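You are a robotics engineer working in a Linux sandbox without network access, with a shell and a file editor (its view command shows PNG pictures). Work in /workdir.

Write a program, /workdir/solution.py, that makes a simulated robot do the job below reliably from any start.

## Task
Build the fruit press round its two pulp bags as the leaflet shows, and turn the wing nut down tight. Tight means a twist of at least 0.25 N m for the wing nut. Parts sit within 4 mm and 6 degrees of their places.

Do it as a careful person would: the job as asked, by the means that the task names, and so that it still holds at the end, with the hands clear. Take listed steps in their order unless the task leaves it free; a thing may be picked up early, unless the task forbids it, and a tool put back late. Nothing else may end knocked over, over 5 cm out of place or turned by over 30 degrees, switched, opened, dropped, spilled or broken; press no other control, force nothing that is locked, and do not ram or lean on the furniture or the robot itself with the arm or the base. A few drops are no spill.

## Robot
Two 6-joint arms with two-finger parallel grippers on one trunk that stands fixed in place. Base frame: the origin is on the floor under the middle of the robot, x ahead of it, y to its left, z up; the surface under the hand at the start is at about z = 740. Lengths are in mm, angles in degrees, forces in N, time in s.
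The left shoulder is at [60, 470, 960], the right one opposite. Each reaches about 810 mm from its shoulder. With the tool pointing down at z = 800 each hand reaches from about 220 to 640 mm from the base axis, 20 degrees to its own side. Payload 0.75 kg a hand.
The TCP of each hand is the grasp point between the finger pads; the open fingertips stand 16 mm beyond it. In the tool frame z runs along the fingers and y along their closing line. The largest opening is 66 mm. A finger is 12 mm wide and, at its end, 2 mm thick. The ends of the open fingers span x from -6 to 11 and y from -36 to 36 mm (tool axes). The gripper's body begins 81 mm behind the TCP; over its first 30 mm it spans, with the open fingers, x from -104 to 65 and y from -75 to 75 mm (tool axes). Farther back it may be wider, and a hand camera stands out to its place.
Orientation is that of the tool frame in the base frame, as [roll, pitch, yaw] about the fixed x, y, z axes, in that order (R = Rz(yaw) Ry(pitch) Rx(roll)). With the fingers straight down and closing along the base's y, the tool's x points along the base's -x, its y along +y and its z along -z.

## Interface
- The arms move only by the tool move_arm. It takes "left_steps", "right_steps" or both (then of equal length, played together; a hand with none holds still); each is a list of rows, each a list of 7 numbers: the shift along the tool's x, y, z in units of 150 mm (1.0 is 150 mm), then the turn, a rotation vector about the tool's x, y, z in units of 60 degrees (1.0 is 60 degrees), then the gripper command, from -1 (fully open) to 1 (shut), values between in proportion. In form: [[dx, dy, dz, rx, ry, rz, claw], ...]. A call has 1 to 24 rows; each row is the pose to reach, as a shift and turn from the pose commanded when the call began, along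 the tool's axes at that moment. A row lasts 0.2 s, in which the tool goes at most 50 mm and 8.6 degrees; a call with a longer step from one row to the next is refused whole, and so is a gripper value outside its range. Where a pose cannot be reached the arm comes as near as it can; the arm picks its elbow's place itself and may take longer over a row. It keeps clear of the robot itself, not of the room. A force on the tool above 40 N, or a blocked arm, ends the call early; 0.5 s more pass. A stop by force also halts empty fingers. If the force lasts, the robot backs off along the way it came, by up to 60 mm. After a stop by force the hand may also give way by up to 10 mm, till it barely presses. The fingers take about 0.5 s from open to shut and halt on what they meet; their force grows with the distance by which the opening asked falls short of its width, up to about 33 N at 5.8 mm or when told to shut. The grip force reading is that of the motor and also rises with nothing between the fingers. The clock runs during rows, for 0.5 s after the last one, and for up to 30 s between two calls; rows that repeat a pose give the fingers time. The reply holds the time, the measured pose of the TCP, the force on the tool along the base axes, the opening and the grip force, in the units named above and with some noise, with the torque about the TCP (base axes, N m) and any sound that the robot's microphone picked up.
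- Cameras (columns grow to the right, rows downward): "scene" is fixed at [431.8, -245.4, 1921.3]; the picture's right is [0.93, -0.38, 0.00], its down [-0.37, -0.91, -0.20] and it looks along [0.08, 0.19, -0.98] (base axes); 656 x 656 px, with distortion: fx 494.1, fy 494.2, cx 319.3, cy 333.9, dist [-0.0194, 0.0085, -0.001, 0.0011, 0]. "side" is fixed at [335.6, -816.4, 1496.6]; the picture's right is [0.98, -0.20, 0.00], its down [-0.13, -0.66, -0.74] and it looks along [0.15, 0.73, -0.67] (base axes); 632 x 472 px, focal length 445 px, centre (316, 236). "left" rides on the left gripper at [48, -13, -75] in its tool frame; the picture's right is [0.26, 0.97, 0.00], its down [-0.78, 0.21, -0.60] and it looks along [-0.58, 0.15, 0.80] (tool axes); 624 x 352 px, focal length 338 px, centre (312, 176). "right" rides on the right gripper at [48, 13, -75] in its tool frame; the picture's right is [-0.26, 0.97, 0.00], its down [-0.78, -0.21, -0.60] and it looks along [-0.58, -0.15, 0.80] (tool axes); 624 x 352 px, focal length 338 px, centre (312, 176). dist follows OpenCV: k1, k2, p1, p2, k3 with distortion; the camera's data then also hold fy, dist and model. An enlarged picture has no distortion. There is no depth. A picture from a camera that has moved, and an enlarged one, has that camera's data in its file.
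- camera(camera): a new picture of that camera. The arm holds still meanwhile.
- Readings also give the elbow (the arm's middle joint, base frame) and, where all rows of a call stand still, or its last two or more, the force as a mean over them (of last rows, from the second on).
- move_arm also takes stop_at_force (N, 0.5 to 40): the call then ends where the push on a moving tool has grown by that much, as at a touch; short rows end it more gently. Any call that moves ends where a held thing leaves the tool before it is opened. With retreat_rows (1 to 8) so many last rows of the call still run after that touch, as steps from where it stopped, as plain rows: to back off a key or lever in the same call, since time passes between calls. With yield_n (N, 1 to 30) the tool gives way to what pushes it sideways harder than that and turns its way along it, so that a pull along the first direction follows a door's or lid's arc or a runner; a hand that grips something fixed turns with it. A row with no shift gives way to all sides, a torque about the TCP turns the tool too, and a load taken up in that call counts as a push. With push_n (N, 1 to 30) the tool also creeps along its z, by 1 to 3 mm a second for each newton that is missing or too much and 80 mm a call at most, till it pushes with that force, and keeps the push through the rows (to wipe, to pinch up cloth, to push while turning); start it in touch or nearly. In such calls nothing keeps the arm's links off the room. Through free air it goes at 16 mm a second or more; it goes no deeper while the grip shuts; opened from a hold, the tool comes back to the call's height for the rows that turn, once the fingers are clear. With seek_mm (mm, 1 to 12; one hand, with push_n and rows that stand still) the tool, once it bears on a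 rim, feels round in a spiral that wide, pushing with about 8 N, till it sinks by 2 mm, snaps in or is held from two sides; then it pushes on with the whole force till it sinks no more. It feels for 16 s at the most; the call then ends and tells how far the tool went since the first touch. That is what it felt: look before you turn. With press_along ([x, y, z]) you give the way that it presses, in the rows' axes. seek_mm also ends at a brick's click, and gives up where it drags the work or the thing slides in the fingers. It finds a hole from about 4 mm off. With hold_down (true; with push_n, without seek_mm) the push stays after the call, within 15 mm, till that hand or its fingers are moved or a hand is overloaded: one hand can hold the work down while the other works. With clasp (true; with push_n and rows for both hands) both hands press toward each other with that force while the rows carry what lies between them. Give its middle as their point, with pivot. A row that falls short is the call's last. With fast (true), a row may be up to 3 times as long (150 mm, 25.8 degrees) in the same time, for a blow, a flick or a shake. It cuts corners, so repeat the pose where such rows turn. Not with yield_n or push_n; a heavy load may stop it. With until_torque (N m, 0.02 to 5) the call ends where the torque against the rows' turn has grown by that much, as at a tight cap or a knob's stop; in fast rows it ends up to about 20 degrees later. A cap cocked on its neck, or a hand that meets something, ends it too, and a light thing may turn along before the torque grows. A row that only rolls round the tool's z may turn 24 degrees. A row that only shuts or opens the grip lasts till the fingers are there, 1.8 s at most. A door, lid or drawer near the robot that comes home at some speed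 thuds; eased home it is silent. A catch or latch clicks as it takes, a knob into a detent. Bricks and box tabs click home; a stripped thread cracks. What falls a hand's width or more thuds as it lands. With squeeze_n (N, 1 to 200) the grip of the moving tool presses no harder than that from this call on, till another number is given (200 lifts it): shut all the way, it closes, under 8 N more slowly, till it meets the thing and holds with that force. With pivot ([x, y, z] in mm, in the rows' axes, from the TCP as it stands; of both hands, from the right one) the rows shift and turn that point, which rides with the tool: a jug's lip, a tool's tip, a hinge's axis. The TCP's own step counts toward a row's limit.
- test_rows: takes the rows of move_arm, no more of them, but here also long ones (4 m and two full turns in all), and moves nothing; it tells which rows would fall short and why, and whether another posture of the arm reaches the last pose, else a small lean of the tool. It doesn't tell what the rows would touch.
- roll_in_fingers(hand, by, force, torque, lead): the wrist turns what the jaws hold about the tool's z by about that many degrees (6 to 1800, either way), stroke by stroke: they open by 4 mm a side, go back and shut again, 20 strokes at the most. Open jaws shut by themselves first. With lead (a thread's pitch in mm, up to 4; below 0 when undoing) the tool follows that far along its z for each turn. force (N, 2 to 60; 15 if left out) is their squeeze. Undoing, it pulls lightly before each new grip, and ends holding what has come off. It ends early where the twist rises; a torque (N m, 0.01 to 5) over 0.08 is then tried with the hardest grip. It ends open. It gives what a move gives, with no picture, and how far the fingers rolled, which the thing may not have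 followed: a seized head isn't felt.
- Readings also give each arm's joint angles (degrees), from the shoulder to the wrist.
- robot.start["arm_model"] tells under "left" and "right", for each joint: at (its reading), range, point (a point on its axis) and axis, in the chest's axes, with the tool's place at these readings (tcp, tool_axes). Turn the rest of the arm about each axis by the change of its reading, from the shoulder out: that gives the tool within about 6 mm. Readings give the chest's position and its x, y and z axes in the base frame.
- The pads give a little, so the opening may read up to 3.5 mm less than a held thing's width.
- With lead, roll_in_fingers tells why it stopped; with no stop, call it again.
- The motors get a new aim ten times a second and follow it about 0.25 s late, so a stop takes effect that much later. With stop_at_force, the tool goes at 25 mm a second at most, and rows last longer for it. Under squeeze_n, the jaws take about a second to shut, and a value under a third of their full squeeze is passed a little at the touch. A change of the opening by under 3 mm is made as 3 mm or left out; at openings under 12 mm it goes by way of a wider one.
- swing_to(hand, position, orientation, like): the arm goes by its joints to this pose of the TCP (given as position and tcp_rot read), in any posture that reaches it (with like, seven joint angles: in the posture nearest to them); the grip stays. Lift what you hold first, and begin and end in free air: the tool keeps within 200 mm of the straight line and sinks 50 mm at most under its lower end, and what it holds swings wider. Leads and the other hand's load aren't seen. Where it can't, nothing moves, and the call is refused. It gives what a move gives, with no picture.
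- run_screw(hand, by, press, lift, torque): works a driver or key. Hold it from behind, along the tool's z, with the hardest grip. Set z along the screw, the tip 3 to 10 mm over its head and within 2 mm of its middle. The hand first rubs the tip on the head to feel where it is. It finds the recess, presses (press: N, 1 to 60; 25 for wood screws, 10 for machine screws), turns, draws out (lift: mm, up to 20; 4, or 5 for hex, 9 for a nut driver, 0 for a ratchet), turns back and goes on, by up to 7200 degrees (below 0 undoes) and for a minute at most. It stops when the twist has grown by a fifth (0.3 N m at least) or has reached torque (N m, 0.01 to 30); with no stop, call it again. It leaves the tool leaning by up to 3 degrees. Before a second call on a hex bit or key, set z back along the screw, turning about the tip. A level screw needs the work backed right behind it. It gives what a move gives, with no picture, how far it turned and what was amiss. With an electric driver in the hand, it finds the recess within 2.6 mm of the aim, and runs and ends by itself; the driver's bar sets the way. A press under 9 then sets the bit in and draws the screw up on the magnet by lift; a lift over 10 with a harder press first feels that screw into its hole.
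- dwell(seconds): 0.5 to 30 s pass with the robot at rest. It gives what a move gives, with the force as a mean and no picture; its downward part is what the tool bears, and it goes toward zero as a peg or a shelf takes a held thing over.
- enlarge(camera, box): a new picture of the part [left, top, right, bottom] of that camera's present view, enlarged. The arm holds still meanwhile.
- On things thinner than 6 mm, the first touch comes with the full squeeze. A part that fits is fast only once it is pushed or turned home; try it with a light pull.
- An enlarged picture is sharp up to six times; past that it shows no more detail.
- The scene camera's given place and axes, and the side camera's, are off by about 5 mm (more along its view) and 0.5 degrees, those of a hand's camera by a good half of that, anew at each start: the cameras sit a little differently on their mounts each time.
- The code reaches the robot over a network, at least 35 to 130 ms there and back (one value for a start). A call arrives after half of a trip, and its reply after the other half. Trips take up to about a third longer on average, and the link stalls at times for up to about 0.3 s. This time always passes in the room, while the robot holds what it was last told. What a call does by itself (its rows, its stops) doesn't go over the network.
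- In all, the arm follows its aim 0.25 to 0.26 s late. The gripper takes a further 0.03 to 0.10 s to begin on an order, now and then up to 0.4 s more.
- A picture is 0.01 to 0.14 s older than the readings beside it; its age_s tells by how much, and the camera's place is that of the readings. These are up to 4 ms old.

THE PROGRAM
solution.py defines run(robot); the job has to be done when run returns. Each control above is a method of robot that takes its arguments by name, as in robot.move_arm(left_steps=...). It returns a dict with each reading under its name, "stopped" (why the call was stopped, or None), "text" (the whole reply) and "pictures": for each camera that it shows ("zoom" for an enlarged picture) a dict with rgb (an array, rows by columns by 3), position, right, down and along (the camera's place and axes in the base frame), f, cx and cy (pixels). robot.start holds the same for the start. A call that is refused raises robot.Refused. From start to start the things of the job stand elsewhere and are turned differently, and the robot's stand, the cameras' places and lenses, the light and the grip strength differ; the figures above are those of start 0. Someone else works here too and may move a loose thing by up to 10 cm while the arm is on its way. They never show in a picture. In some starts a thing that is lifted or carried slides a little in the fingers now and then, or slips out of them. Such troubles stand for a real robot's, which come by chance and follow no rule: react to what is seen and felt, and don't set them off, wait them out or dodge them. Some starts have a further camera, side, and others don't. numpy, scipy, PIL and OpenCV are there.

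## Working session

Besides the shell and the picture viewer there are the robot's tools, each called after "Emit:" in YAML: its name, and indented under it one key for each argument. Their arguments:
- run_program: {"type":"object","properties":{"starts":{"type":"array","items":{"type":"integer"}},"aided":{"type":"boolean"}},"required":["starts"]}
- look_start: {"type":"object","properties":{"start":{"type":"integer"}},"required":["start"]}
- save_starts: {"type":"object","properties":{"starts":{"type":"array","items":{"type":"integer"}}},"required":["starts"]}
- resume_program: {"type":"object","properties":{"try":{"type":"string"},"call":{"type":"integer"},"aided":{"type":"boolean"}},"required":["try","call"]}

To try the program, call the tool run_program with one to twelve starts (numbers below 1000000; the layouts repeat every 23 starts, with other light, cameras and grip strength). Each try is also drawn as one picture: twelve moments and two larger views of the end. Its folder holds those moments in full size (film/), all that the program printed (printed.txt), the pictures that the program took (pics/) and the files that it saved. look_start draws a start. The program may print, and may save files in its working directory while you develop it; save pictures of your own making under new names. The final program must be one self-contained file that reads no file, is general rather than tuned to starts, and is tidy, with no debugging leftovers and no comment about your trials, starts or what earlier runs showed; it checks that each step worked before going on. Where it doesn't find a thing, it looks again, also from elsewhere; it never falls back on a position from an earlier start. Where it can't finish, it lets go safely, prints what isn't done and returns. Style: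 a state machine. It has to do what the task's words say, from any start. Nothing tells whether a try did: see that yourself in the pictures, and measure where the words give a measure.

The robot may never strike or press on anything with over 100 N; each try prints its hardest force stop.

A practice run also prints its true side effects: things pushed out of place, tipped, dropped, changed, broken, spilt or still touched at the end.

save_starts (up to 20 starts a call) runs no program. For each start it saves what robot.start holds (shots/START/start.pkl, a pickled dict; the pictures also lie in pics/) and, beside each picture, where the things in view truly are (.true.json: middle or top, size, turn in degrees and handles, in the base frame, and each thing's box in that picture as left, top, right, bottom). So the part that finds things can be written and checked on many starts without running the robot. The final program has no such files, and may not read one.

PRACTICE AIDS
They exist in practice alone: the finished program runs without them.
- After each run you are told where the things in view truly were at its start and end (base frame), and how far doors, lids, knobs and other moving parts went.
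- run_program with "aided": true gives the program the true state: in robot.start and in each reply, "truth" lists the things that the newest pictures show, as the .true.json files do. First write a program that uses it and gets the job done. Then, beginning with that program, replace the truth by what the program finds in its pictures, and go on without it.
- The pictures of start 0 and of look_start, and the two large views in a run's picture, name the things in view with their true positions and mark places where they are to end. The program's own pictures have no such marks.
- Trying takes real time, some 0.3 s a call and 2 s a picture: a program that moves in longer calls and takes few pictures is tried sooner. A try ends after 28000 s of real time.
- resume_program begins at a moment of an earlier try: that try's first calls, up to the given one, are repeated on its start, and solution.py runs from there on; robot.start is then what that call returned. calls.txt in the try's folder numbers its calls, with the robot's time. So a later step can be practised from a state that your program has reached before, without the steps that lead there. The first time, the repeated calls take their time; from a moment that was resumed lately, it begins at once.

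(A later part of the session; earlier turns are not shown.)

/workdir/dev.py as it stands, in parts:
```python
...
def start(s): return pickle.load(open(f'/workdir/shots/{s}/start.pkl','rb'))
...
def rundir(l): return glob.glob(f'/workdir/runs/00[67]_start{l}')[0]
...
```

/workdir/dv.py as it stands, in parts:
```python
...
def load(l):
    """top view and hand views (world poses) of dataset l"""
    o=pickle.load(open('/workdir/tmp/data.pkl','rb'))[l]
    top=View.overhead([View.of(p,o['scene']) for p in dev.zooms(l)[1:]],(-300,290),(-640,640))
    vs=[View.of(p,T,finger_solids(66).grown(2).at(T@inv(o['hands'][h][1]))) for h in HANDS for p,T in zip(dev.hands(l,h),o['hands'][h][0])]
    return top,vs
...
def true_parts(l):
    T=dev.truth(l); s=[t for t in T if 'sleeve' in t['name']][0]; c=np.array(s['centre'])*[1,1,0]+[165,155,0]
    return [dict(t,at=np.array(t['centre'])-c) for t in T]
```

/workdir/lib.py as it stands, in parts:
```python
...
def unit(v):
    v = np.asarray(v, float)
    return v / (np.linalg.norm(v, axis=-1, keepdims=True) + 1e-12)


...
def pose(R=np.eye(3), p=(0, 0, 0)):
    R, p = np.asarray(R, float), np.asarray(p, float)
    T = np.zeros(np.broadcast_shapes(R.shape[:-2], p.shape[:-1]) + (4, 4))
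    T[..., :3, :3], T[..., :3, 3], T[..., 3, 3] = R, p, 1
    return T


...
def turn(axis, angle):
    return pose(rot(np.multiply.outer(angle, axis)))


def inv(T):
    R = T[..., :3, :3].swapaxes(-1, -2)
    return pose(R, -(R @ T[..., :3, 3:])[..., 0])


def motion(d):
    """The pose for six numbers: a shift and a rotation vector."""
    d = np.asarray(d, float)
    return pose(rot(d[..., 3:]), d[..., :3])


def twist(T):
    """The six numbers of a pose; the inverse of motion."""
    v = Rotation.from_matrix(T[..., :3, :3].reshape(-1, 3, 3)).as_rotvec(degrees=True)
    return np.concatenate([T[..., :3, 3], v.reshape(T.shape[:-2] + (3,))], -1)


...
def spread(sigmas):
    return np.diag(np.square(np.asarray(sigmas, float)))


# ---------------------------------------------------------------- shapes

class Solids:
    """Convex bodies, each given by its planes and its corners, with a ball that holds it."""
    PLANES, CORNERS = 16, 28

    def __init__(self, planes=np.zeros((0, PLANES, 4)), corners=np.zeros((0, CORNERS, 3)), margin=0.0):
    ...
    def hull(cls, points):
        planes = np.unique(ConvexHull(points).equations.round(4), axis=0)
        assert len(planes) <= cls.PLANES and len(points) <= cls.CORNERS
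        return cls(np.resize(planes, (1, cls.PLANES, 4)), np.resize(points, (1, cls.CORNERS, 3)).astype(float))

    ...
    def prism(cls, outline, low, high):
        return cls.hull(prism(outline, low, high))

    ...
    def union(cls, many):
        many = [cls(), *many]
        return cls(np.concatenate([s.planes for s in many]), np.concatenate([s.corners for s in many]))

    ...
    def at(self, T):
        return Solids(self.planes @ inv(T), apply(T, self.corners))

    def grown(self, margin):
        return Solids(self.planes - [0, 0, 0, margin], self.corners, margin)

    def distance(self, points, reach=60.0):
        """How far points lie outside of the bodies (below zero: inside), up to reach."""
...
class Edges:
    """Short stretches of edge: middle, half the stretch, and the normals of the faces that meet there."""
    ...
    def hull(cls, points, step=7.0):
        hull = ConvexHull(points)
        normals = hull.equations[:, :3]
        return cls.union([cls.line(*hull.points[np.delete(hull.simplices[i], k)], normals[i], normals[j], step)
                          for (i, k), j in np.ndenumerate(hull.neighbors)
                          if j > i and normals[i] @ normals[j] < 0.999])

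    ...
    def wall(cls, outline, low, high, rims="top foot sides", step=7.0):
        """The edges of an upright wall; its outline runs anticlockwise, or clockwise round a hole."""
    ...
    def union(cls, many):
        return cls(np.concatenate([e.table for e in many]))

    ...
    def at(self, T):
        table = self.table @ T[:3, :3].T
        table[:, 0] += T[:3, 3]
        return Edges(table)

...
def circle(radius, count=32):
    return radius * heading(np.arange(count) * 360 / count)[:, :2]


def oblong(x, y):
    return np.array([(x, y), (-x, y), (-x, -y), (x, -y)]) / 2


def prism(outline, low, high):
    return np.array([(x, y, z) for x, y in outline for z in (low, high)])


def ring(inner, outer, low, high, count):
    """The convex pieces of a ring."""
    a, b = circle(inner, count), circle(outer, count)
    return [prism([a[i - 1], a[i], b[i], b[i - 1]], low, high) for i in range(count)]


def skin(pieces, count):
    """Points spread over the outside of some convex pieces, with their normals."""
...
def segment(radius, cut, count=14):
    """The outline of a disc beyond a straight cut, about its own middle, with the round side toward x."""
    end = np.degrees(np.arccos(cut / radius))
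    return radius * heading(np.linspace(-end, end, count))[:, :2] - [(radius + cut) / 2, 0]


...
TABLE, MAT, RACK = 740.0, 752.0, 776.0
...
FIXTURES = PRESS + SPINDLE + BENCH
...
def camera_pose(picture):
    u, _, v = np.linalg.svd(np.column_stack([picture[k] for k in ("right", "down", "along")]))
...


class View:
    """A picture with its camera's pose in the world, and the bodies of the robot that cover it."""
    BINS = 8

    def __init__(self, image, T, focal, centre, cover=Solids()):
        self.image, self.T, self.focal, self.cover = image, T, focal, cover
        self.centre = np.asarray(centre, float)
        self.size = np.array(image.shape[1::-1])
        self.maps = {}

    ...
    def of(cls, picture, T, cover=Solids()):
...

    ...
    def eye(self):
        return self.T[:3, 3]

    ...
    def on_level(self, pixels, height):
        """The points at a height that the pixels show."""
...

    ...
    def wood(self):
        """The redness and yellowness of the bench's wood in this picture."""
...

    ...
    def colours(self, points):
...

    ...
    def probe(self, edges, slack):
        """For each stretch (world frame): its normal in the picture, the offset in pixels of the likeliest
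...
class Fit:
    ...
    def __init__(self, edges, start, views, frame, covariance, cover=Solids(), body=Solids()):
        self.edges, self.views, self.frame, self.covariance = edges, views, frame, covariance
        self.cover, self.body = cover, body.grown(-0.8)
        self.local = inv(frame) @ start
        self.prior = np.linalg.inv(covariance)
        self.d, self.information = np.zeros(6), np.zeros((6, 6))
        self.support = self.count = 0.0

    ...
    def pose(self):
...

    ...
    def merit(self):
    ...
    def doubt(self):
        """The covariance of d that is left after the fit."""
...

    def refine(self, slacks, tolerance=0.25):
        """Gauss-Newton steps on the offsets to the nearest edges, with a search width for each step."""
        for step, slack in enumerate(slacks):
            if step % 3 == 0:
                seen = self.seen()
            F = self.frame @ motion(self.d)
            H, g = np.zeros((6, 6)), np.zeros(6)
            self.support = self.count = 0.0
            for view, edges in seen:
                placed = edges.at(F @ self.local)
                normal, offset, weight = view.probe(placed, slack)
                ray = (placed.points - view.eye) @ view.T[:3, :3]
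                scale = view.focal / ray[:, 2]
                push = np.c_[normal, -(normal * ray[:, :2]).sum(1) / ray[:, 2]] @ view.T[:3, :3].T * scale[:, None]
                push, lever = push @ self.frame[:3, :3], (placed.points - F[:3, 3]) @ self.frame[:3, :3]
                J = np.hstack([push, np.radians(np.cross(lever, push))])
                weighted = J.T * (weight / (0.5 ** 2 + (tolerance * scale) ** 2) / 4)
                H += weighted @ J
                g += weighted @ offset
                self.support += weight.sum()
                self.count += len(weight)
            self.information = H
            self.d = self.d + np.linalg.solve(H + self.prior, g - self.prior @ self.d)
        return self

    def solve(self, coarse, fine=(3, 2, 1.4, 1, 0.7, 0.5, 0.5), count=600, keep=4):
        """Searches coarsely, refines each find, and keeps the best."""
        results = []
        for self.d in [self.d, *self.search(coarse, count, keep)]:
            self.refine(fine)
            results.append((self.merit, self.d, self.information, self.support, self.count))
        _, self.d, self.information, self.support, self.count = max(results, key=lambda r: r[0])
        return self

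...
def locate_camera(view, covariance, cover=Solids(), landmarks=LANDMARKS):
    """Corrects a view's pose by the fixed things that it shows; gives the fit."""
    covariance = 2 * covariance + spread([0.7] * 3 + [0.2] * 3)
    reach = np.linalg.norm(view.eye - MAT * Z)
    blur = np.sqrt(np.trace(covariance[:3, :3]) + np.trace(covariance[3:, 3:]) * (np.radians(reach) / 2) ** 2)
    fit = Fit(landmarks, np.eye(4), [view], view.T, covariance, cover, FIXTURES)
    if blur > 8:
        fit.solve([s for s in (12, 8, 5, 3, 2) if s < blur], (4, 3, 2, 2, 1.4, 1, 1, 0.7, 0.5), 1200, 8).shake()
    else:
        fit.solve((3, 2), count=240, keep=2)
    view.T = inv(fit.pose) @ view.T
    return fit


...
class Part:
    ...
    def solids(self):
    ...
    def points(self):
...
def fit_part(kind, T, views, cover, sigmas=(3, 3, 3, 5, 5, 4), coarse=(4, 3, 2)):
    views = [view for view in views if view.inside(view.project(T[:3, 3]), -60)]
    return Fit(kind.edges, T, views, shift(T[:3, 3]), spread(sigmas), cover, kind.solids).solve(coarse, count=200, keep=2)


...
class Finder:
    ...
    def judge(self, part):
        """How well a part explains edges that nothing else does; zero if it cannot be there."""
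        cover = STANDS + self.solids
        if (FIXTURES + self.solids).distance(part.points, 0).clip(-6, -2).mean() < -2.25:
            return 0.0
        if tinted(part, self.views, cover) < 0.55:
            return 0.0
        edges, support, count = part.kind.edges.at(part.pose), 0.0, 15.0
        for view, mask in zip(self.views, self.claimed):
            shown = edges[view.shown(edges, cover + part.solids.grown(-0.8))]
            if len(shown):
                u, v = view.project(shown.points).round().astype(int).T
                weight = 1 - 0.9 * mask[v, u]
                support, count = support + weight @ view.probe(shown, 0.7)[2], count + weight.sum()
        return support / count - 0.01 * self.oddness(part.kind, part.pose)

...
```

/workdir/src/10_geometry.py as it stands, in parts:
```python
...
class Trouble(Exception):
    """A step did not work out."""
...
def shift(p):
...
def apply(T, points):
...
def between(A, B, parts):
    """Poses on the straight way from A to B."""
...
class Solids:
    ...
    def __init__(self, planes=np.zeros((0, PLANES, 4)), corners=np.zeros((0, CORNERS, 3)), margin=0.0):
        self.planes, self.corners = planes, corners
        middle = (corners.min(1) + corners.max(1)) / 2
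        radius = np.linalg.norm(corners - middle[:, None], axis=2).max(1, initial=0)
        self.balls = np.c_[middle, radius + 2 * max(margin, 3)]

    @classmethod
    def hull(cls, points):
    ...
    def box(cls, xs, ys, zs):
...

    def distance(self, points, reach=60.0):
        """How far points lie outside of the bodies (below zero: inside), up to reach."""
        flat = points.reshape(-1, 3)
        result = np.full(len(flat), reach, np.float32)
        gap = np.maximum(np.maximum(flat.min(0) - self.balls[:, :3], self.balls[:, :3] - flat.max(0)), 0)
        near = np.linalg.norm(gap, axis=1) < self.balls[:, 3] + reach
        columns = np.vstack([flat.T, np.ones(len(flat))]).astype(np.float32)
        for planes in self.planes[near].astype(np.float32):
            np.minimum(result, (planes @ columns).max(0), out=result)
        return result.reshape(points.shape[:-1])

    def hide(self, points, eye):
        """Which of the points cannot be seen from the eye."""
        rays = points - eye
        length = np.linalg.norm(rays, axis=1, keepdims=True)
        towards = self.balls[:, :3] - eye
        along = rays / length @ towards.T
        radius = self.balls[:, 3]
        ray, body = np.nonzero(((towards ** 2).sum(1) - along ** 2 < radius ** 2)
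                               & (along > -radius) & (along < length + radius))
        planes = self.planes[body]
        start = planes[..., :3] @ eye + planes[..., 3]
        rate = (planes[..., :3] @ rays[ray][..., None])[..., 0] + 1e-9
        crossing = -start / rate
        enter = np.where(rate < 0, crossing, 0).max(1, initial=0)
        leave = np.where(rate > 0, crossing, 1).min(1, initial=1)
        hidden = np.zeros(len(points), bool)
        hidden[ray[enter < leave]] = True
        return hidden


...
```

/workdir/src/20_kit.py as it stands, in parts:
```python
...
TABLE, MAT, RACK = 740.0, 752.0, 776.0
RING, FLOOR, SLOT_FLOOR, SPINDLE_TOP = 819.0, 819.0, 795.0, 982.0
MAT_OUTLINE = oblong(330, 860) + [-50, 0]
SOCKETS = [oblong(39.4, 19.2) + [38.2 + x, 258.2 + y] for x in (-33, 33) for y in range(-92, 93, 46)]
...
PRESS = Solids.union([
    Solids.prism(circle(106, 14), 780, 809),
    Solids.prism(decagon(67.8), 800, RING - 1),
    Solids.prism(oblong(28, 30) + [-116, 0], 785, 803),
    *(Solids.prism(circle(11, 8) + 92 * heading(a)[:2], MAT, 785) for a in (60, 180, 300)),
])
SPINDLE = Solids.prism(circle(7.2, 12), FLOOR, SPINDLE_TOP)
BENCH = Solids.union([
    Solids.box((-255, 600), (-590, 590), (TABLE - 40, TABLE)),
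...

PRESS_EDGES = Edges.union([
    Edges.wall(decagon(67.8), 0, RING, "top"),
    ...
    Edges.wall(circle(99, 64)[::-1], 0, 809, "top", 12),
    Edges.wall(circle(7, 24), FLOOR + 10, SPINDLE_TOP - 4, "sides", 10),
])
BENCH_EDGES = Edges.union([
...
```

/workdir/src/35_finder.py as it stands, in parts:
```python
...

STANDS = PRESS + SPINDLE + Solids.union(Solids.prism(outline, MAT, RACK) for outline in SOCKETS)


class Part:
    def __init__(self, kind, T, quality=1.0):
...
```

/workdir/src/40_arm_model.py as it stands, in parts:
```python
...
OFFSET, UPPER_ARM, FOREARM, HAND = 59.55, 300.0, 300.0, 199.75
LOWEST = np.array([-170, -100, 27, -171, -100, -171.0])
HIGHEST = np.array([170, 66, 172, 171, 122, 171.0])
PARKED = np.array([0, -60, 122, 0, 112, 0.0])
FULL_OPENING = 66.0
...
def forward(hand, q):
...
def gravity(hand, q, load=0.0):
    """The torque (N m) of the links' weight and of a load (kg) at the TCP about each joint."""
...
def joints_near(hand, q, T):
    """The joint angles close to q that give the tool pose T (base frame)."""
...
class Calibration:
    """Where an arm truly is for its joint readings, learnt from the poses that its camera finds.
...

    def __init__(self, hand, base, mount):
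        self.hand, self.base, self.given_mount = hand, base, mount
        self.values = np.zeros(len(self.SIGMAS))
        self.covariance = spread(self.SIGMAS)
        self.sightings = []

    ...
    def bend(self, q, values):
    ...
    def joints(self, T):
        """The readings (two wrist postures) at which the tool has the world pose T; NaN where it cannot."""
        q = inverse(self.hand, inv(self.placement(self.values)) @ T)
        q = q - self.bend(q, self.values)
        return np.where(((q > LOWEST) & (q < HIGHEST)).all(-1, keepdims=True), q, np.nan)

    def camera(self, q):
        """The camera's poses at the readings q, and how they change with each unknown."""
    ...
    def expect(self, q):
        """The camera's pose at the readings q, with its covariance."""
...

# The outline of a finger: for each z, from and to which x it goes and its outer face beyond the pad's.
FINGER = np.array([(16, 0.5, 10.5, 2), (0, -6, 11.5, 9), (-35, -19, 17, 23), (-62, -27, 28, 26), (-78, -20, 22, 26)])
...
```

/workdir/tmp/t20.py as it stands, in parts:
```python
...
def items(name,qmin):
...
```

```bash
cd /workdir; cat exp2.py | head -70; cat tmp/mkdata.py; ./py - <<'E'
from dv import *
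log=pickle.load(open(dev.rundir(0)+'/log.pkl','rb'))
top,vs=load(0)
for e,v in zip(log,vs):
    h=e['h']; print(h,np.delete(e['r'][h+'_joint angles'],2),v.eye.round(),v.on_level(v.centre,752).round())
A=np.array([t['at'] for l in range(23) for t in true_parts(l)]); print(A.min(0),A.max(0))
E
```

```text
import pickle
LOG=[]
class Arm:
    def __init__(s,robot,h): s.robot=robot; s.h=h; s.grip=-1
    def swing(s,q):
        T=fk(s.h,q)
        s.r=s.robot.swing_to(hand=s.h,position=list(T[:3,3]),orientation=list(Rot.from_matrix(T[:3,:3]).as_euler('xyz',degrees=True)),like=list(np.insert(q,2,0)))
        s.cmd=T; s.q=np.array(q,float)
def look(h,target,az,pitch,dist,roll=0):
    m=-SIGN[h]; cp=np.array([48,-13*m,-75.]); C=np.array([[.26*m,.97,0],[-.78,.21*m,-.6],[-.58,.15*m,.8]]).T
    a=np.array([np.cos(np.radians(az))*np.cos(np.radians(pitch)),np.sin(np.radians(az))*np.cos(np.radians(pitch)),-np.sin(np.radians(pitch))])
    best=None
    for roll in range(0,360,15):
        r=np.cross(a,[0,0,1.]); r/=np.linalg.norm(r); r=rot(a*roll)@r
        R=np.c_[r,np.cross(a,r),a]@C.T; u,_,v=np.linalg.svd(R); R=u@v
        T=pose(R,np.array(target)-a*dist-R@cp)
        P=np.array([[0,0,16],[-104,0,-81],[65,0,-81],[0,75,-81],[0,-75,-81],[-104,0,-140]])@R.T+T[:3,3]
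        if P[:,2].min()<1000: continue
        for q in ik(h,T):
            if q[4]>15:
                c=abs(q[3])+abs(q[5]-q[0]*.5)*.7
                if best is None or c<best[0]: best=c,q
def run(robot):
    A={h:Arm(robot,h) for h in SIGN}; park=np.array([0,-45,118,0,107,0.])
    for h in A: A[h].swing(park)
    p=robot.start['pictures']['scene']
    def pr(X):
        d=np.array(X)-p['position']; return p['f']*np.array([d@p['right'],d@p['down']])/(d@p['along'])+[p['cx'],p['cy']]
    px=p['f']/(p['position'][2]-760)
    def z(X,half):
        c=np.clip(pr(X),half*px,656-half*px); robot.enlarge(camera='scene',box=[*(c-half*px),*(c+half*px)])
    robot.enlarge(camera='scene',box=[0,0,656,656])
    for y in (-410,-130,170,460):
        for x in (390,640): z([x,y,760],205)
    for h in A:
        m=-SIGN[h]
        for t,az,pi,d in (([550,20*m,800],-45,62,370),([550,60*m,800],-10,60,350),([550,60*m,800],-85,60,350),([420,300*m,755],-30,72,360),([620,380*m,755],-10,65,380),([380,60*m,755],-60,70,370)):
            q=look(h,t,az*m,pi,d)
            if q is None: print('none',h,t); continue
            A[h].swing(q); r0=A[h].r
            robot.camera(camera=h)
            LOG.append(dict(h=h,q=q,r={k:v for k,v in r0.items() if k!='pictures'}))
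        A[h].swing(park)
    pickle.dump(LOG,open('log.pkl','wb'))
from dv import *
# best poses for the dataset's views, saved for quick loading
A2=pickle.load(open('tmp/cal2.pkl','rb')); out={}
for l in range(23):
    Zs=dev.zooms(l); base=find_kit(Zs[0]); T0=base@camera_pose(Zs[0])
    top=View.overhead([View.of(p,T0) for p in Zs[1:]],(-300,290),(-640,640)); b=top.T; f=locate_camera(top,spread([12,12,8,.5,.5,.6]))
    o=dict(base=base,scene=top.T@inv(b)@T0,hands={})
    for h in HANDS:
        c0,S=A2[l,h]; c=Calibration(h,base,c0.given_mount)
        for s in S[2:]+S[1:2]:
            if s['ql']>.7 and (s['q'][2]>22 or s is not S[2]): c.learn(s['q'],s['T'],s['info'])
        Ts=[]
        for i,(p,s) in enumerate(zip(dev.hands(l,h),S)):
            T=s['T']
            if i>2:
                T,cov=c.expect(s['q']); v=View.of(p,T,finger_solids(66).grown(3).at(T@inv(c.mount))); locate_camera(v,cov); T=v.T
            Ts.append(T)
        o['hands'][h]=(Ts,c.mount,c)
    out[l]=o
pickle.dump(out,open('tmp/data.pkl','wb'))
left [ 33.3  46.9  24.2  26.3 113.1  22. ] [ -88.  160. 1129.] [ 29.  70. 752.]
left [ 45.8  51.2  19.    4.8 117.2  22.6] [-138.  102. 1093.] [ 34. 114. 752.]
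left [ 33.6  46.9  28.2 -10.2 104.  -81.5] [  11.  254. 1089.] [ 42.  74. 752.]
left [ -1.1 -10.7 123.4  46.5  72.8  36.1] [-185.  377. 1100.] [-134.  322.  752.]
left [  5.3  24.7  66.3   8.2 101.3  -5.6] [ -55.  422. 1101.] [ 80. 428. 752.]
left [37.9 21.  77.6 28.1 95.9 16.8] [-194.  182. 1100.] [-154.  118.  752.]
right [ 33.3  47.4  23.2  26.4 113.3  22.3] [ -90. -118. 1114.] [ 44.   4. 752.]
right [ 45.9  51.1  18.6   4.7 117.5  22.5] [-140.  -65. 1085.] [ 43. -41. 752.]
right [ 33.6  47.   28.4 -10.2 103.3 -81.3] [  18. -206. 1079.] [ 29. -33. 752.]
right [ -1.2 -10.6 123.3  46.5  73.1  36.1] [-197. -334. 1086.] [-111. -286.  752.]
right [  5.3  24.8  66.2   8.3 101.3  -5.5] [ -57. -387. 1090.] [  93. -367.  752.]
right [37.9 21.  77.5 28.  96.1 16.7] [-201. -145. 1085.] [-146.  -54.  752.]
[-245. -493.  745.] [209. 513. 813.]
```

```bash
cd /workdir; cp -r src tmp/src_v1; cat > src/25_parts.py <<'E'


# ---------------------------------------------------------------- the loose parts

class Kind:
    """A sort of part, in a frame about its middle whose z is up in the finished press.

    shape: its convex pieces and its visible edges. weight: in kg. tint: ranges of redness and yellowness
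    next to wood. rests: the directions that may point up. twins: the turns that leave it as it is.
    pinches: where the jaws can take it, each as closing line, middle, width and merit.
    """

    def __init__(self, name, count, shape, weight, tint, rests, twins, pinches):
        self.name, self.count, self.weight, self.pinches = name, count, weight, pinches
        self.tint, self.twins = np.array(tint), np.array(twins)
        pieces, self.edges = shape
        self.solids = Solids.union(map(Solids.hull, pieces))
        self.core = self.solids.grown(-0.8 if len(pieces) > 1 else -3.5)
        self.points, self.normals = skin(pieces, 240)
        self.corners = np.unique(np.concatenate(pieces), axis=0)
        self.outline = np.vstack([self.corners, self.edges.points[::max(1, len(self.edges) // 44)]])
        self.dots = np.vstack([self.outline, self.points[::2]])
        self.rests = [self.resting(unit(up)) for up in rests]

    def resting(self, up):
        """The pose in which the part lies on the mat with that side up."""
        R = Rotation.align_vectors([Z], [up])[0].as_matrix()
        return pose(R, (MAT - (self.corners @ up).min()) * Z)

    def matches(self, view, points):
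        """Which of the points show this kind's colour in a view."""
        tints = view.colours(points)[:, None, 1:] - view.wood
        return ((tints > self.tint[:, ::2]) & (tints < self.tint[:, 1::2])).all(2).any(1)


def spins(count, *flips):
    """The turns about z, and the half turns about other axes, that leave a shape as it is."""
    return [turn(Z, 360 * i / count) @ flip
            for flip in (np.eye(4), *(turn(axis, 180) for axis in flips)) for i in range(count)]


def plain(outline, height, rounding):
    """A prism; its rounded edges make it look smaller than it is."""
    piece = prism(outline, -height / 2, height / 2)
    return [piece], Edges.hull(piece * (1 - np.asarray(rounding) / np.ptp(piece, axis=0)))


def bore(radius, low, high, count=12):
    return Edges.wall(circle(radius, count)[::-1], low, high, "top foot")


def sleeve_shape():
    return ring(8, 9.6, -40, 40, 8), Edges.wall(circle(9.4, 16), -40, 40, step=12) + bore(8, -40, 40, 16)


def hoop_shape():
    edges = Edges.wall(circle(71.6, 40), -9.5, 9.5, step=12) + bore(55.8, 5, 9.5, 40)
    return ring(55.8, 72, -9.5, 9.5, 20), edges


def plate_shape():
    pieces, edges = plain(oblong(72, 34), 12, (0.2, 0.2, 0.8))
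    return pieces, edges + Edges.wall(circle(8.5, 12)[::-1], 0, 5.6, "top") + Edges.wall(circle(8.5, 12), -5.6, 0, "foot")


def nut_shape():
    wing = np.array([(x, s * y, z) for x, y, *zs in ((14, 7.2, -7.3, 12.6), (45, 4.9, 7.3, 23))
                     for z in zs for s in (1, -1)])
    pieces = [prism(circle(17, 14), -13, 13), wing, wing * [-1, -1, 1]]
    edges = Edges.union([Edges.wall(circle(17, 20), -13, 13), bore(7.5, -13, 13, 10), *map(Edges.hull, pieces[1:])])
    return pieces, edges[Solids.union(map(Solids.hull, pieces)).distance(edges.points) > -1]


def across_segment(radius, cut, ys, zs):
    """Pinches from the flat to the round side of a segment."""
    widths = [np.sqrt(radius ** 2 - max(abs(y) - 5, 0) ** 2) - cut for y in ys]
    return [(X, ((width + cut - radius) / 2, y, z), width, -abs(y) / 12) for y, width in zip(ys, widths) for z in zs]


WOOD, MIRROR = [(-0.25, 0.25, -0.14, 1)], [(-1, 0.2, -1, 1)]
RED, PULP, IRON = [(0.28, 2, -1, 1), (-0.2, 2, -1, -0.14)], [(-0.08, 0.7, -1, -0.14)], [(-1, 0.0, -1, -0.11)]

SLEEVE = Kind("sleeve", 1, sleeve_shape(), 0.03, MIRROR, [Z, X], spins(18, X),
              [(X, (0, 0, z), 19, 0) for z in (0, 16, 30)])
STAVE = Kind("stave", 10, plain(oblong(10, 30), 120, 1.05), 0.025, WOOD,
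             [X, Z, Y, (1, 0, 1.1), (0, 1, 1.2)], spins(2, X),
             [(Y, (0, 0, z), 30, merit) for z, merit in ((0, 0), (25, 0), (42, 0), (52, 0), (55, -1))]
             + [(X, (0, y, z), 10, -y / 10) for y in (0, 8) for z in (0, 25, 42, 52)])
HOOP = Kind("hoop", 1, hoop_shape(), 0.12, RED, [Z], spins(24),
            [(X, (63.9, 0, z), 16.2, merit) for z, merit in ((-2, 0), (2, -1.5))])
BAG = Kind("bag", 2, plain(segment(50.9, 11.9), 86, (0.7, 3.4, 5.6)), 0.15, PULP, [Z, X, -X], spins(1, X),
           across_segment(50.9, 11.9, (0, 12, -12, 18, -18, 24, -24), (0, 20, 31)))
BOARD = Kind("board", 2, plain(segment(51.7, 8.5), 22, (0.8, 1, 1.1)), 0.05, WOOD,
             [Z, (0.45, 0, 1), (-0.45, 0, 1), (0, 0.45, 1), (0, -0.45, 1)], spins(1, X),
             across_segment(51.7, 8.5, (0, 12, -12, 18, -18, 24, -24), (0, 5))
             + [(Z, (x, y, 0), 22, -1) for x, y in ((10, 0), (-11, 0), (-11, 36), (2, 25))])
BLOCK = Kind("block", 2, plain(oblong(22, 80), 24, 0.8), 0.03, WOOD, [Z, Y], spins(2, X),
             [(axis, y * Y + side * np.cross(axis, Y), width, -y / 30)
              for axis, width in ((X, 22), (Z, 24)) for y in (0, 18, 31) for side in (0, 4)])
PLATE = Kind("plate", 1, plate_shape(), 0.15, IRON, [Z], spins(2, X),
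             [(Y, (x, 0, 0), 34, -x / 15) for x in (0, 14, 27)] + [(Z, (26, 0, 0), 12, -2)])
NUT = Kind("nut", 1, nut_shape(), 0.1, RED, [Z, Y, -Z, (0.4, 0, 1), (0, 0.4, 1)], spins(2),
           [(Y, (0, 0, z), 34, 0) for z in (-5, 0, 5)] + [(Y, (33, 0, 10), 12, -2), (Z, (0, 11, 0), 26, -1)])
KINDS = (HOOP, BAG, NUT, PLATE, SLEEVE, BOARD, BLOCK, STAVE)
E
./py - <<'E'
import re
s=open('src/30_vision.py').read()
s=s.replace('''    def __init__(self, image, T, focal, centre, cover=Solids()):
        self.image, self.T, self.focal, self.cover = image, T, focal, cover
''','''    def __init__(self, image, T, focal, centre, cover=Solids()):
        self.image, self.T, self.focal, self.cover = image, T, focal, cover
        self.doubt = np.zeros((6, 6))
''')
s=s.replace('''    """A picture with its camera's pose in the world, and the bodies of the robot that cover it."""''','''    """A picture with its camera's pose in the world, that pose's covariance, and the robot's bodies that cover it."""''')
s=s.replace('self.cover, self.body = cover, body.grown(-0.8)','self.cover, self.body = cover, body')
a=s.index('    def refine(self'); b=s.index('    def solve(self')
s=s[:a]+'''    def linearise(self, view, edges, d, slack):
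        """The normal equations for one view, with its summed edge strength."""
        F = self.frame @ motion(d)
        placed = edges.at(F @ self.local)
        normal, offset, weight = view.probe(placed, slack)
        ray = (placed.points - view.eye) @ view.T[:3, :3]
        scale = view.focal / ray[:, 2]
        push = np.c_[normal, -(normal * ray[:, :2]).sum(1) / ray[:, 2]] @ view.T[:3, :3].T * scale[:, None]
        push, lever = push @ self.frame[:3, :3], (placed.points - F[:3, 3]) @ self.frame[:3, :3]
        J = np.hstack([push, np.radians(np.cross(lever, push))])
        weighted = J.T * (weight / (0.5 ** 2 + (0.25 * scale) ** 2) / 4)
        return weighted @ J, weighted @ offset, weight.sum()

    def refine(self, slacks):
        """Gauss-Newton steps on the offsets to the nearest edges, with a search width for each step.
        Each view may stray from the others as far as its camera's pose is in doubt."""
        strays = {view: np.zeros(6) for view in self.views}
        doubts = {view: carried(view.doubt, inv(self.frame) @ view.T) for view in self.views}
        for step, slack in enumerate(slacks):
            if step % 3 == 0:
                seen = self.seen()
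            terms, self.support, self.count = {}, 0.0, sum(len(edges) for _, edges in seen)
            for view, edges in seen:
                H, g, support = self.linearise(view, edges, self.d + strays[view], slack)
                K = np.linalg.inv(np.eye(6) + H @ doubts[view])
                terms[view] = K @ H, K @ (g + H @ strays[view])
                self.support += support
            self.information = sum((H for H, _ in terms.values()), np.zeros((6, 6)))
            change = np.linalg.solve(self.information + self.prior, sum(g for _, g in terms.values()) - self.prior @ self.d)
            self.d = self.d + change
            strays.update({view: doubts[view] @ (g - H @ change) for view, (H, g) in terms.items()})
        return self

'''+s[b:]
s=s.replace('cover, FIXTURES)','cover, FIXTURES.grown(-0.8))')
open('src/30_vision.py','w').write(s)
s=open('src/10_geometry.py').read()
s=s.replace('''    return np.diag(np.square(np.asarray(sigmas, float)))
''','''    return np.diag(np.square(np.asarray(sigmas, float)))


def carried(covariance, T):
    """The covariance of a small motion of the frame T, told in the frame in which T is given."""
    A = np.kron(np.eye(2), T[:3, :3])
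    A[:3, 3:] = np.radians(np.cross(T[:3, 3], T[:3, :3].T).T)
    return A @ covariance @ A.T
''')
open('src/10_geometry.py','w').write(s)
s=open('src/35_finder.py').read()
s=s.replace('spread(sigmas), cover, kind.solids)','spread(sigmas), cover, kind.core)')
s=s.replace('cover + part.solids.grown(-0.8))','cover + part.kind.core.at(part.pose))')
open('src/35_finder.py','w').write(s)
E
./py - <<'E'
from lib import *
T=motion([100,-30,50,20,40,-70]); d=np.array([.1,.2,-.1,.01,-.02,.015]); e=twist(T@motion(d)@inv(T)); print(np.sqrt(np.diag(carried(np.outer(d,d),T))),e)
E
time ./py tmp/t18.py
```

```text
[0.19113084 0.02792308 0.21004209 0.01255846 0.02277546 0.00696875] [ 0.19114145  0.027919   -0.21003633 -0.01255846 -0.02277546  0.00696875]
0 7s  ho 75 ba 63 70 nu 67 pl 78 sl 55 bo 61 64 bl 67 64 st
1 7s  ho 78 ba 69 53 nu 78 pl 82 sl 61 bo 78 68 bl 76 72 st MISS[111,296,757]t90 n=9
2 8s  ho 78 ba 63 MISS[128,-255,793]t15 n=1 nu 73 pl 76 sl 56 bo 70 75 bl 70 81 st MISS[65,348,801]t38 n=9
3 7s  ho 74 ba 61 70 nu 78 pl 77 sl 62 bo 70 79 bl 75 72 st MISS[39,184,781]t90 n=9
4 8s  ho 76 ba 69 62 nu 77 pl 80 sl 59 bo 73 74 bl 78 69 st 48(d99) MISS[-224,131,752]t90
5 7s  ho 76 ba 66 66 nu 68 pl 64 sl 63 bo 76 72 bl 69 65 st MISS[10,217,781]t90 MISS[-45,135,757]t90 n=8
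6 6s  ho 73 ba 67 67 nu 76 pl 77 sl 59 bo 64 69 bl 61 73 st
7 8s  ho 75 ba 61 68 nu 71 pl 72 sl 58 bo 68 72 bl 75 80 st 52(d6) MISS[5,304,812]t0 n=9
8 7s  ho 74 ba 75 68(d5) nu 80 pl 74 sl 63 bo 69 67 bl 77 64 st 68(d4) 54(d30) 46(d53) MISS[67,181,781]t90 MISS[69,354,801]t39 MISS[105,367,757]t90 n=9
9 8s  ho 66 ba 67 MISS[152,-136,763]t90 n=1 nu 69 pl 73 sl 59 bo 61 72 bl 73 54 st MISS[1,136,757]t90 n=9
10 8s  ho 77 ba 68 60 nu 77 pl 78 sl 62 bo 70 78 bl 82 72 st 71(d10) 52(d4) MISS[8,491,745]t90
11 8s  ho 75 ba 62 68 nu 75 pl 68 sl 57 bo 66 60 bl 72 78 st 54(d8) MISS[138,350,765]t109 MISS[38,376,767]t90 MISS[107,403,759]t95 n=8
12 7s  ho 72 ba 70 67 nu 76 pl 80 sl 57 bo 73 76 bl 67 69 st MISS[9,183,781]t90 n=9
13 9s  ho 61 ba 68 68 nu 71 pl 75 sl 60 bo 74 64 bl 79 72 st MISS[-90,192,776]t90 MISS[93,362,800]t50 n=8
14 8s  ho 75 ba 60 71 nu 81 pl 78 sl 61 bo 78 75 bl 79 80 st 76(d5)
15 10s  ho 78 ba 71 68 nu 78 pl 80 sl 64 bo 73 75 bl 74 76 st MISS[131,180,751]t90 n=9
16 8s  ho 78 ba 65 55 nu 76 pl 76 sl 56 bo 76 75 bl 59 76 st MISS[-43,145,757]t90 MISS[64,383,757]t90 n=8
17 9s  ho 70 ba 67 MISS[127,-173,793]t15 n=1 nu 80 pl 74 sl 62 bo 68 73 bl 73 80 st 51(d9) 49(d7) MISS[-120,197,776]t109
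18 11s  ho 76 ba 68 MISS[98,-384,795]t0 n=1 nu 72 pl 74 sl 57 bo 76 73 bl 75 74 st 46(d4) MISS[-4,322,767]t90 n=9
19 9s  ho 73 ba 63(d4) 61 nu 76 pl 70 sl 55 bo 72 75 bl 78 76 st
20 9s  ho 72 ba 74 72 nu 80 pl 80 sl 61 bo 69 70 bl 77 71 st 57(d19) MISS[-66,413,757]t90 MISS[5,509,755]t90 n=9
21 7s  ho 78 ba 71 61 nu 78 pl 84 sl 60 bo 78 65 bl 72 77 st
22 7s  ho 70 ba 69 59 nu 75 pl 77 sl 62 bo 70 74 bl 76 62 st 48(d27) 45 MISS[-2,355,802]t41 MISS[31,130,757]t90 MISS[9,195,767]t90 n=8
real	1m46.600s
user	3m23.813s
sys	0m0.777s
```

```bash
cd /workdir; ./py - <<'E'
s=open('src/40_arm_model.py').read()
s=s.replace('''LOWEST = np.array([-170, -100, 27, -171, -100, -171.0])
HIGHEST = np.array([170, 66, 172, 171, 122, 171.0])
''','''LOWEST = np.array([-175, -103, 21, -177, -103, -177.0])
HIGHEST = np.array([175, 70, 177, 177, 125, 177.0])
''')
s=s.replace('''        q = q - self.bend(q, self.values)
        return''','''        q = (q - self.bend(q, self.values) + 180) % 360 - 180
        return''')
a=s.index('# The outline of a finger')
s=s[:a]+'''# ---------------------------------------------------------------- the hands' shape

# The outline of a finger: for each z, from and to which x it goes and its outer face beyond the pad's.
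FINGER = np.array([(16, 0.5, 10.5, 2), (0, -6, 11.5, 9), (-35, -19, 17, 23), (-62, -27, 28, 26), (-78, -20, 22, 26)])
FINGER_SLANT = 0.085
PAD = np.array([5.5, 0, 11])


def finger_points(zs, across):
    """Points on the inner and outer face of the finger on the +y side, with the jaws shut."""
    low, high, outer = (np.interp(-zs, -FINGER[:, 0], FINGER[:, i]) for i in (1, 2, 3))
    return np.array([(x, y, z) for z, a, b, o in zip(zs, low, high, outer)
                     for x in np.linspace(a, b, across) for y in (FINGER_SLANT * (16 - z), o)])


FINGER_SOLID = Solids.union(Solids.hull(finger_points(FINGER[i:i + 2, 0], 2)) for i in range(len(FINGER) - 1))
HAND_SOLID = Solids.union([Solids.box((-33, 30), (-75, 75), (-106, -78)), Solids.box((-104, -33), (-22, 22), (-130, -85)),
                           Solids.box((-36, 30), (-38, 38), (-215, -106)), Solids.box((25, 65), (-25, 25), (-92, -69))])
FOREARM_SOLID = Solids.box((0, FOREARM + 20), (-32, 32), (-32, 32))
UPPER_ARM_SOLID = Solids.box((-40, 80), (-45, 45), (-60, UPPER_ARM + 30))


def finger_solids(opening):
    finger = FINGER_SOLID.at(shift(opening / 2 * Y))
    return finger + finger.at(np.diag([1.0, -1, 1, 1]))


def fill_hand():
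    """Balls that fill a gripper with a margin: x, y, z, radius and the side of the jaw that they ride on."""
    dots = np.vstack([finger_points(np.array([16, 10, 3, -5.0]), 2), finger_points(np.array([-14, -24, -34.0]), 3),
                      finger_points(np.array([-46, -58, -70.0]), 4)])
    balls = [(x, side * y, z, 0.5 + 0.05 * (16 - z), side) for x, y, z in dots for side in (1, -1)]
    balls += [(x, y, -92, 21, 0) for x in (-17, 14) for y in np.linspace(-63, 63, 7)]
    balls += [(x, y, z, 22, 0) for x, z in ((-89, -99), (-92, -117), (-70, -107)) for y in (-9, 9)]
    balls += [(53, y, -80, 18, 0) for y in (-13, 13)]
    return np.array(balls + [(-45, 0, -116, 22, 0), (-5, 0, -120, 33, 0), (0, 0, -155, 47, 0), (0, 0, -195, 41, 0)])


HAND_BALLS = fill_hand()
FOREARM_BALLS = np.array([(x, 0, 0, 38) for x in range(0, 281, 40)], float)


def hand_points(tools, opening):
    """The middles of a gripper's balls, for tool poses and openings."""
    return apply(tools, HAND_BALLS[:, :3] + np.multiply.outer(opening / 2, np.outer(HAND_BALLS[:, 4], Y)))
'''
open('src/40_arm_model.py','w').write(s)

s=open('src/20_kit.py').read()
a=s.index('BENCH = Solids'); b=s.index('PRESS_EDGES')
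s=s[:a]+'''GROUND = Solids.box((-255, 600), (-590, 590), (TABLE - 40, TABLE)) + Solids.prism(MAT_OUTLINE, TABLE - 10, MAT)
RACK_SOLID = Solids.union(Solids.prism(outline, MAT - 10, RACK) for outline in SOCKETS)
BENCH = GROUND + RACK_SOLID
STANDS = PRESS + SPINDLE + RACK_SOLID
FIXTURES = STANDS + GROUND

'''+s[b:]
s=s.replace('''    Edges.wall(circle(7, 24), FLOOR + 10, SPINDLE_TOP - 4, "sides", 10),
''','''    Edges.wall(circle(7, 24), FLOOR + 10, SPINDLE_TOP - 4, "sides", 10),
''')
open('src/20_kit.py','w').write(s)
s=open('src/35_finder.py').read()
s=s.replace('''STANDS = PRESS + SPINDLE + Solids.union(Solids.prism(outline, MAT, RACK) for outline in SOCKETS)


''','')
open('src/35_finder.py','w').write(s)
E
cat > src/45_arm.py <<'E'


# ---------------------------------------------------------------- driving an arm

def read_pose(reply, hand):
    return pose(Rotation.from_euler("xyz", reply[f"{hand}_tcp_rot"], degrees=True).as_matrix(), reply[f"{hand}_position"])


class Slack:
    """How far the soft joints come to rest from their aim: they sag under weight and stick within a band.

    A Kalman filter for each joint follows an offset and the width of that band.
    """
    SAG = np.array([0, 0.135, 0.11, 0.2, 0.1, 0.2])
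    SOFTNESS = np.degrees(1 / np.array([65, 120, 150, 20, 60, 15]))
    NOISE = np.array([0.07, 0.14, 0.22, 0.14, 0.2, 0.25])
    DRIFT = np.array([0.0003, 0.002, 0.002, 0.001, 0.001, 0.001])

    def __init__(self, hand):
        self.hand, self.weight = hand, 0.0
        self.state = np.column_stack([np.zeros(6), [0.12, 0.85, 0.35, 0.33, 0.33, 0.2]])
        self.covariance = np.array([spread([sigma, sigma]) for sigma in self.NOISE])

    def carry(self, weight):
        self.covariance[:, 0, 0] += (self.SOFTNESS * [0, 2, 1, 0.3, 0.5, 0.1] * (weight - self.weight)) ** 2
        self.weight = weight

    def ways(self, change):
        return np.clip(change / self.NOISE, -1, 1)

    def lag(self, q, change):
        """Reading minus aim, at the end of a change of the joints."""
        own = gravity(self.hand, q)
        sag = self.SAG * own + self.SOFTNESS * (gravity(self.hand, q, self.weight) - own)
        return sag + self.state[:, 0] - self.state[:, 1] * self.ways(change)

    def learn(self, aim, q, change, travel):
        self.covariance[:, 0, 0] += np.minimum(self.DRIFT * travel, self.NOISE) ** 2 + (0.25 * self.NOISE) ** 2
        row = np.column_stack([np.ones(6), -self.ways(change)])
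        gain = (self.covariance @ row[..., None])[..., 0]
        variance = (gain * row).sum(1) + self.NOISE ** 2
        moved = np.abs(change) > self.NOISE
        self.state += gain * (moved * (q - aim - self.lag(q, change)) / variance)[:, None]
        self.covariance -= gain[:, :, None] * gain[:, None] * (moved / variance)[:, None, None]


class Arm:
    """One arm with its gripper and camera. What it holds is load, a Part whose pose is in the tool frame."""

    def __init__(self, robot, hand):
        self.robot, self.hand = robot, hand
        self.aim = read_pose(robot.start, hand)
        self.calibration = Calibration(hand, inv(self.aim) @ camera_pose(robot.start["pictures"][hand]))
        self.slack, self.claw, self.load = Slack(hand), -1.0, None
        self.read(robot.start)

    def read(self, reply):
        rough = np.delete(reply[f"{self.hand}_joint angles"], 2)
        self.q = joints_near(self.hand, rough, read_pose(reply, self.hand))
        self.opening = reply[f"{self.hand}_opening"]
        self.force, self.moment = np.array(reply[f"{self.hand}_contact_force"]), np.array(reply[f"{self.hand}_moment"])

    def call(self, control, **arguments):
        try:
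            reply = control(**arguments)
        except self.robot.Refused as refusal:
            raise Trouble(f"the {self.hand} arm refused a move: {refusal}")
        self.read(reply)
        if reply["stopped"]:
            self.aim = forward(self.hand, self.q)
            raise Trouble(f"the {self.hand} arm stopped: {reply['stopped']}")

    @property
    def tool(self):
        return self.calibration.tool(self.q)

    @property
    def held(self):
        """The load where it is in the world."""
        return Part(self.load.kind, self.tool @ self.load.pose)

    def hold(self, load):
        self.load = load
        self.slack.carry(load.kind.weight if load else 0.0)

    def solids(self, q=None, opening=None):
        """The arm's bodies, without its load."""
        frames = self.calibration.frames(self.q if q is None else q)
        hand = finger_solids(self.opening if opening is None else opening) + HAND_SOLID
        return hand.at(frames[6]) + FOREARM_SOLID.at(frames[2]) + UPPER_ARM_SOLID.at(frames[1])

    def room(self, q, obstacles, most=30.0):
        """How far the hand, its load and the forearm are from the obstacles at the readings q."""
        frames = self.calibration.frames(q)
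        points = [hand_points(frames[6], self.opening), apply(frames[2], FOREARM_BALLS[:, :3])]
        radii = [HAND_BALLS[:, 3], FOREARM_BALLS[:, 3]]
        if self.load:
            points.append(apply(frames[6] @ self.load.pose, self.load.kind.dots))
            radii.append(np.zeros(len(self.load.kind.dots)))
        return obstacles.gap(np.concatenate(points, -2), np.concatenate(radii), most).min(-1)

    def joints(self, T, near):
        """The readings for a tool pose, in the wrist posture of the readings near."""
        both = self.calibration.joints(T)
        apart = np.nan_to_num(np.abs(both - near).max(-1), nan=np.inf)
        if apart.min() > 90:
            raise Trouble(f"a pose is out of the {self.hand} arm's reach")
        return both[apart.argmin()]

    def swing(self, q):
        """Goes to the readings q by the joints, in halves where the tool would sweep far or sink."""
        way = forward(self.hand, np.linspace(self.q, q, 9))[:, :3, 3]
        if (np.linalg.norm(way - np.linspace(way[0], way[-1], 9), axis=1).max() > 150
                or way[:, 2].min() < way[[0, -1], 2].min() - 30):
            self.swing((self.q + q) / 2)
            return self.swing(q)
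        aim = q - self.slack.lag(q, q - self.q)
        T = forward(self.hand, aim)
        self.call(self.robot.swing_to, hand=self.hand, position=T[:3, 3].tolist(), like=np.insert(aim, 2, 0).tolist(),
                  orientation=Rotation.from_matrix(T[:3, :3]).as_euler("xyz", degrees=True).tolist())
        self.aim = T

    def play(self, aims, **options):
        for first in range(0, len(aims), 24):
            steps = twist(inv(self.aim) @ aims[first:first + 24]) / [150, 150, 150, 60, 60, 60]
            rows = np.c_[steps, np.full(len(steps), self.claw)].tolist()
            self.call(self.robot.move_arm, **{f"{self.hand}_steps": rows}, **options)
            self.aim = aims[first:first + 24][-1]

    def glide(self, *tools, pace=14.0, free=True):
        """Moves the tool on straight lines through world poses, by pace mm a row. Free: it touches nothing."""
        path, changes, here = [self.q], [], self.tool
        for T in tools:
            step, first = twist(inv(here) @ T), len(path) - 1
            count = int(max(np.linalg.norm(step[:3]) / pace, np.linalg.norm(step[3:]) / 4)) + 1
            for stop in between(here, T, np.arange(1, count + 1) / count):
                path.append(self.joints(stop, path[-1]))
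                changes.append(path[-1] - path[max(first, len(path) - 1 - int(20 / pace + 1))])
            here = T
        aims = path[1:] - self.slack.lag(np.array(path[1:]), np.array(changes))
        self.play(forward(self.hand, np.vstack([aims, aims[-1]])))
        if free:
            self.slack.learn(aims[-1], self.q, changes[-1], np.abs(path[-1] - path[0]).sum())

    def miss(self, T, point):
        """Where a point (tool frame) is, from where it would be with the tool at T."""
        return (self.tool - T)[:3] @ np.append(point, 1)

    def settle(self, T, point, tolerance, tries=4):
        """Aims at T again until a point (tool frame) is near enough; height counts less."""
        for _ in range(tries):
            if np.linalg.norm(self.miss(T, point) * [1, 1, 0.4]) < tolerance:
                break
            self.glide(T)

    def set_jaws(self, opening, squeeze=200):
        self.claw = float(np.clip(1 - 2 * opening / FULL_OPENING, -1, 1))
        self.play(np.array([self.aim] * 2), squeeze_n=squeeze)

    def picture(self, cover=Solids()):
        """A view from the hand's camera, placed by the calibration."""
        picture = self.robot.camera(camera=self.hand)["pictures"][self.hand]
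        self.q = joints_near(self.hand, self.q, camera_pose(picture) @ inv(self.calibration.given_mount))
        T, doubt = self.calibration.expect(self.q)
        view = View.of(picture, T, finger_solids(self.opening).grown(2).at(self.tool) + cover)
        view.doubt = doubt
        return view
E
./py - <<'E'
s=open('src/40_arm_model.py').read()
s=s.replace('''    def __init__(self, hand, base, mount):
        self.hand, self.base, self.given_mount = hand, base, mount''','''    def __init__(self, hand, mount):
        self.hand, self.base, self.given_mount = hand, np.eye(4), mount''')
open('src/40_arm_model.py','w').write(s)
s=open('src/10_geometry.py').read()
a=s.index('    def distance(self'); b=s.index('    def hide(self')
s=s[:a]+'''    def distance(self, points, reach=60.0):
        """How far points lie outside of the bodies (below zero: inside), up to reach."""
        return self.gap(points, 0.0, reach)

    def gap(self, points, radii, most):
        """How far balls about the points are from the bodies, up to most."""
        result = np.broadcast_to(radii + most, points.shape[:-1]).astype(np.float32).ravel()
        columns = np.ones((4, len(result)), np.float32)
        columns[:3] = points.reshape(-1, 3).T
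        apart = np.maximum(columns[:3].min(1, initial=1e6) - self.balls[:, :3],
                           self.balls[:, :3] - columns[:3].max(1, initial=-1e6))
        near = np.linalg.norm(np.maximum(apart, 0), axis=1) < self.balls[:, 3] + np.max(radii) + most
        for planes, sides in zip(self.planes[near].astype(np.float32), self.sides[near]):
            np.minimum(result, (planes[:sides] @ columns).max(0), out=result)
        return result.reshape(points.shape[:-1]) - radii

'''+s[b:]
s=s.replace('''        self.balls = np.c_[middle, radius + 2 * max(margin, 3)]
''','''        self.balls = np.c_[middle, radius + 2 * max(margin, 3)]
        self.sides = 1 + np.c_[(planes[:, 1:] == planes[:, :1]).all(2), np.ones(len(planes), bool)].argmax(1)
''')
open('src/10_geometry.py','w').write(s)
E
./py - <<'E'
from dv import *
print(FIXTURES.sides,len(HAND_BALLS))
P=np.random.default_rng(0).normal(size=(1000,140,3))*100+[0,200,800]
t=time.process_time(); FIXTURES.gap(P,HAND_BALLS[:140,3] if len(HAND_BALLS)>=140 else 0,5); print(time.process_time()-t)
E
```

```text
[16 12  6 10 10 10 14  6  6  6  6  6  6  6  6  6  6  6  6] 142
0.029900146000000016
```

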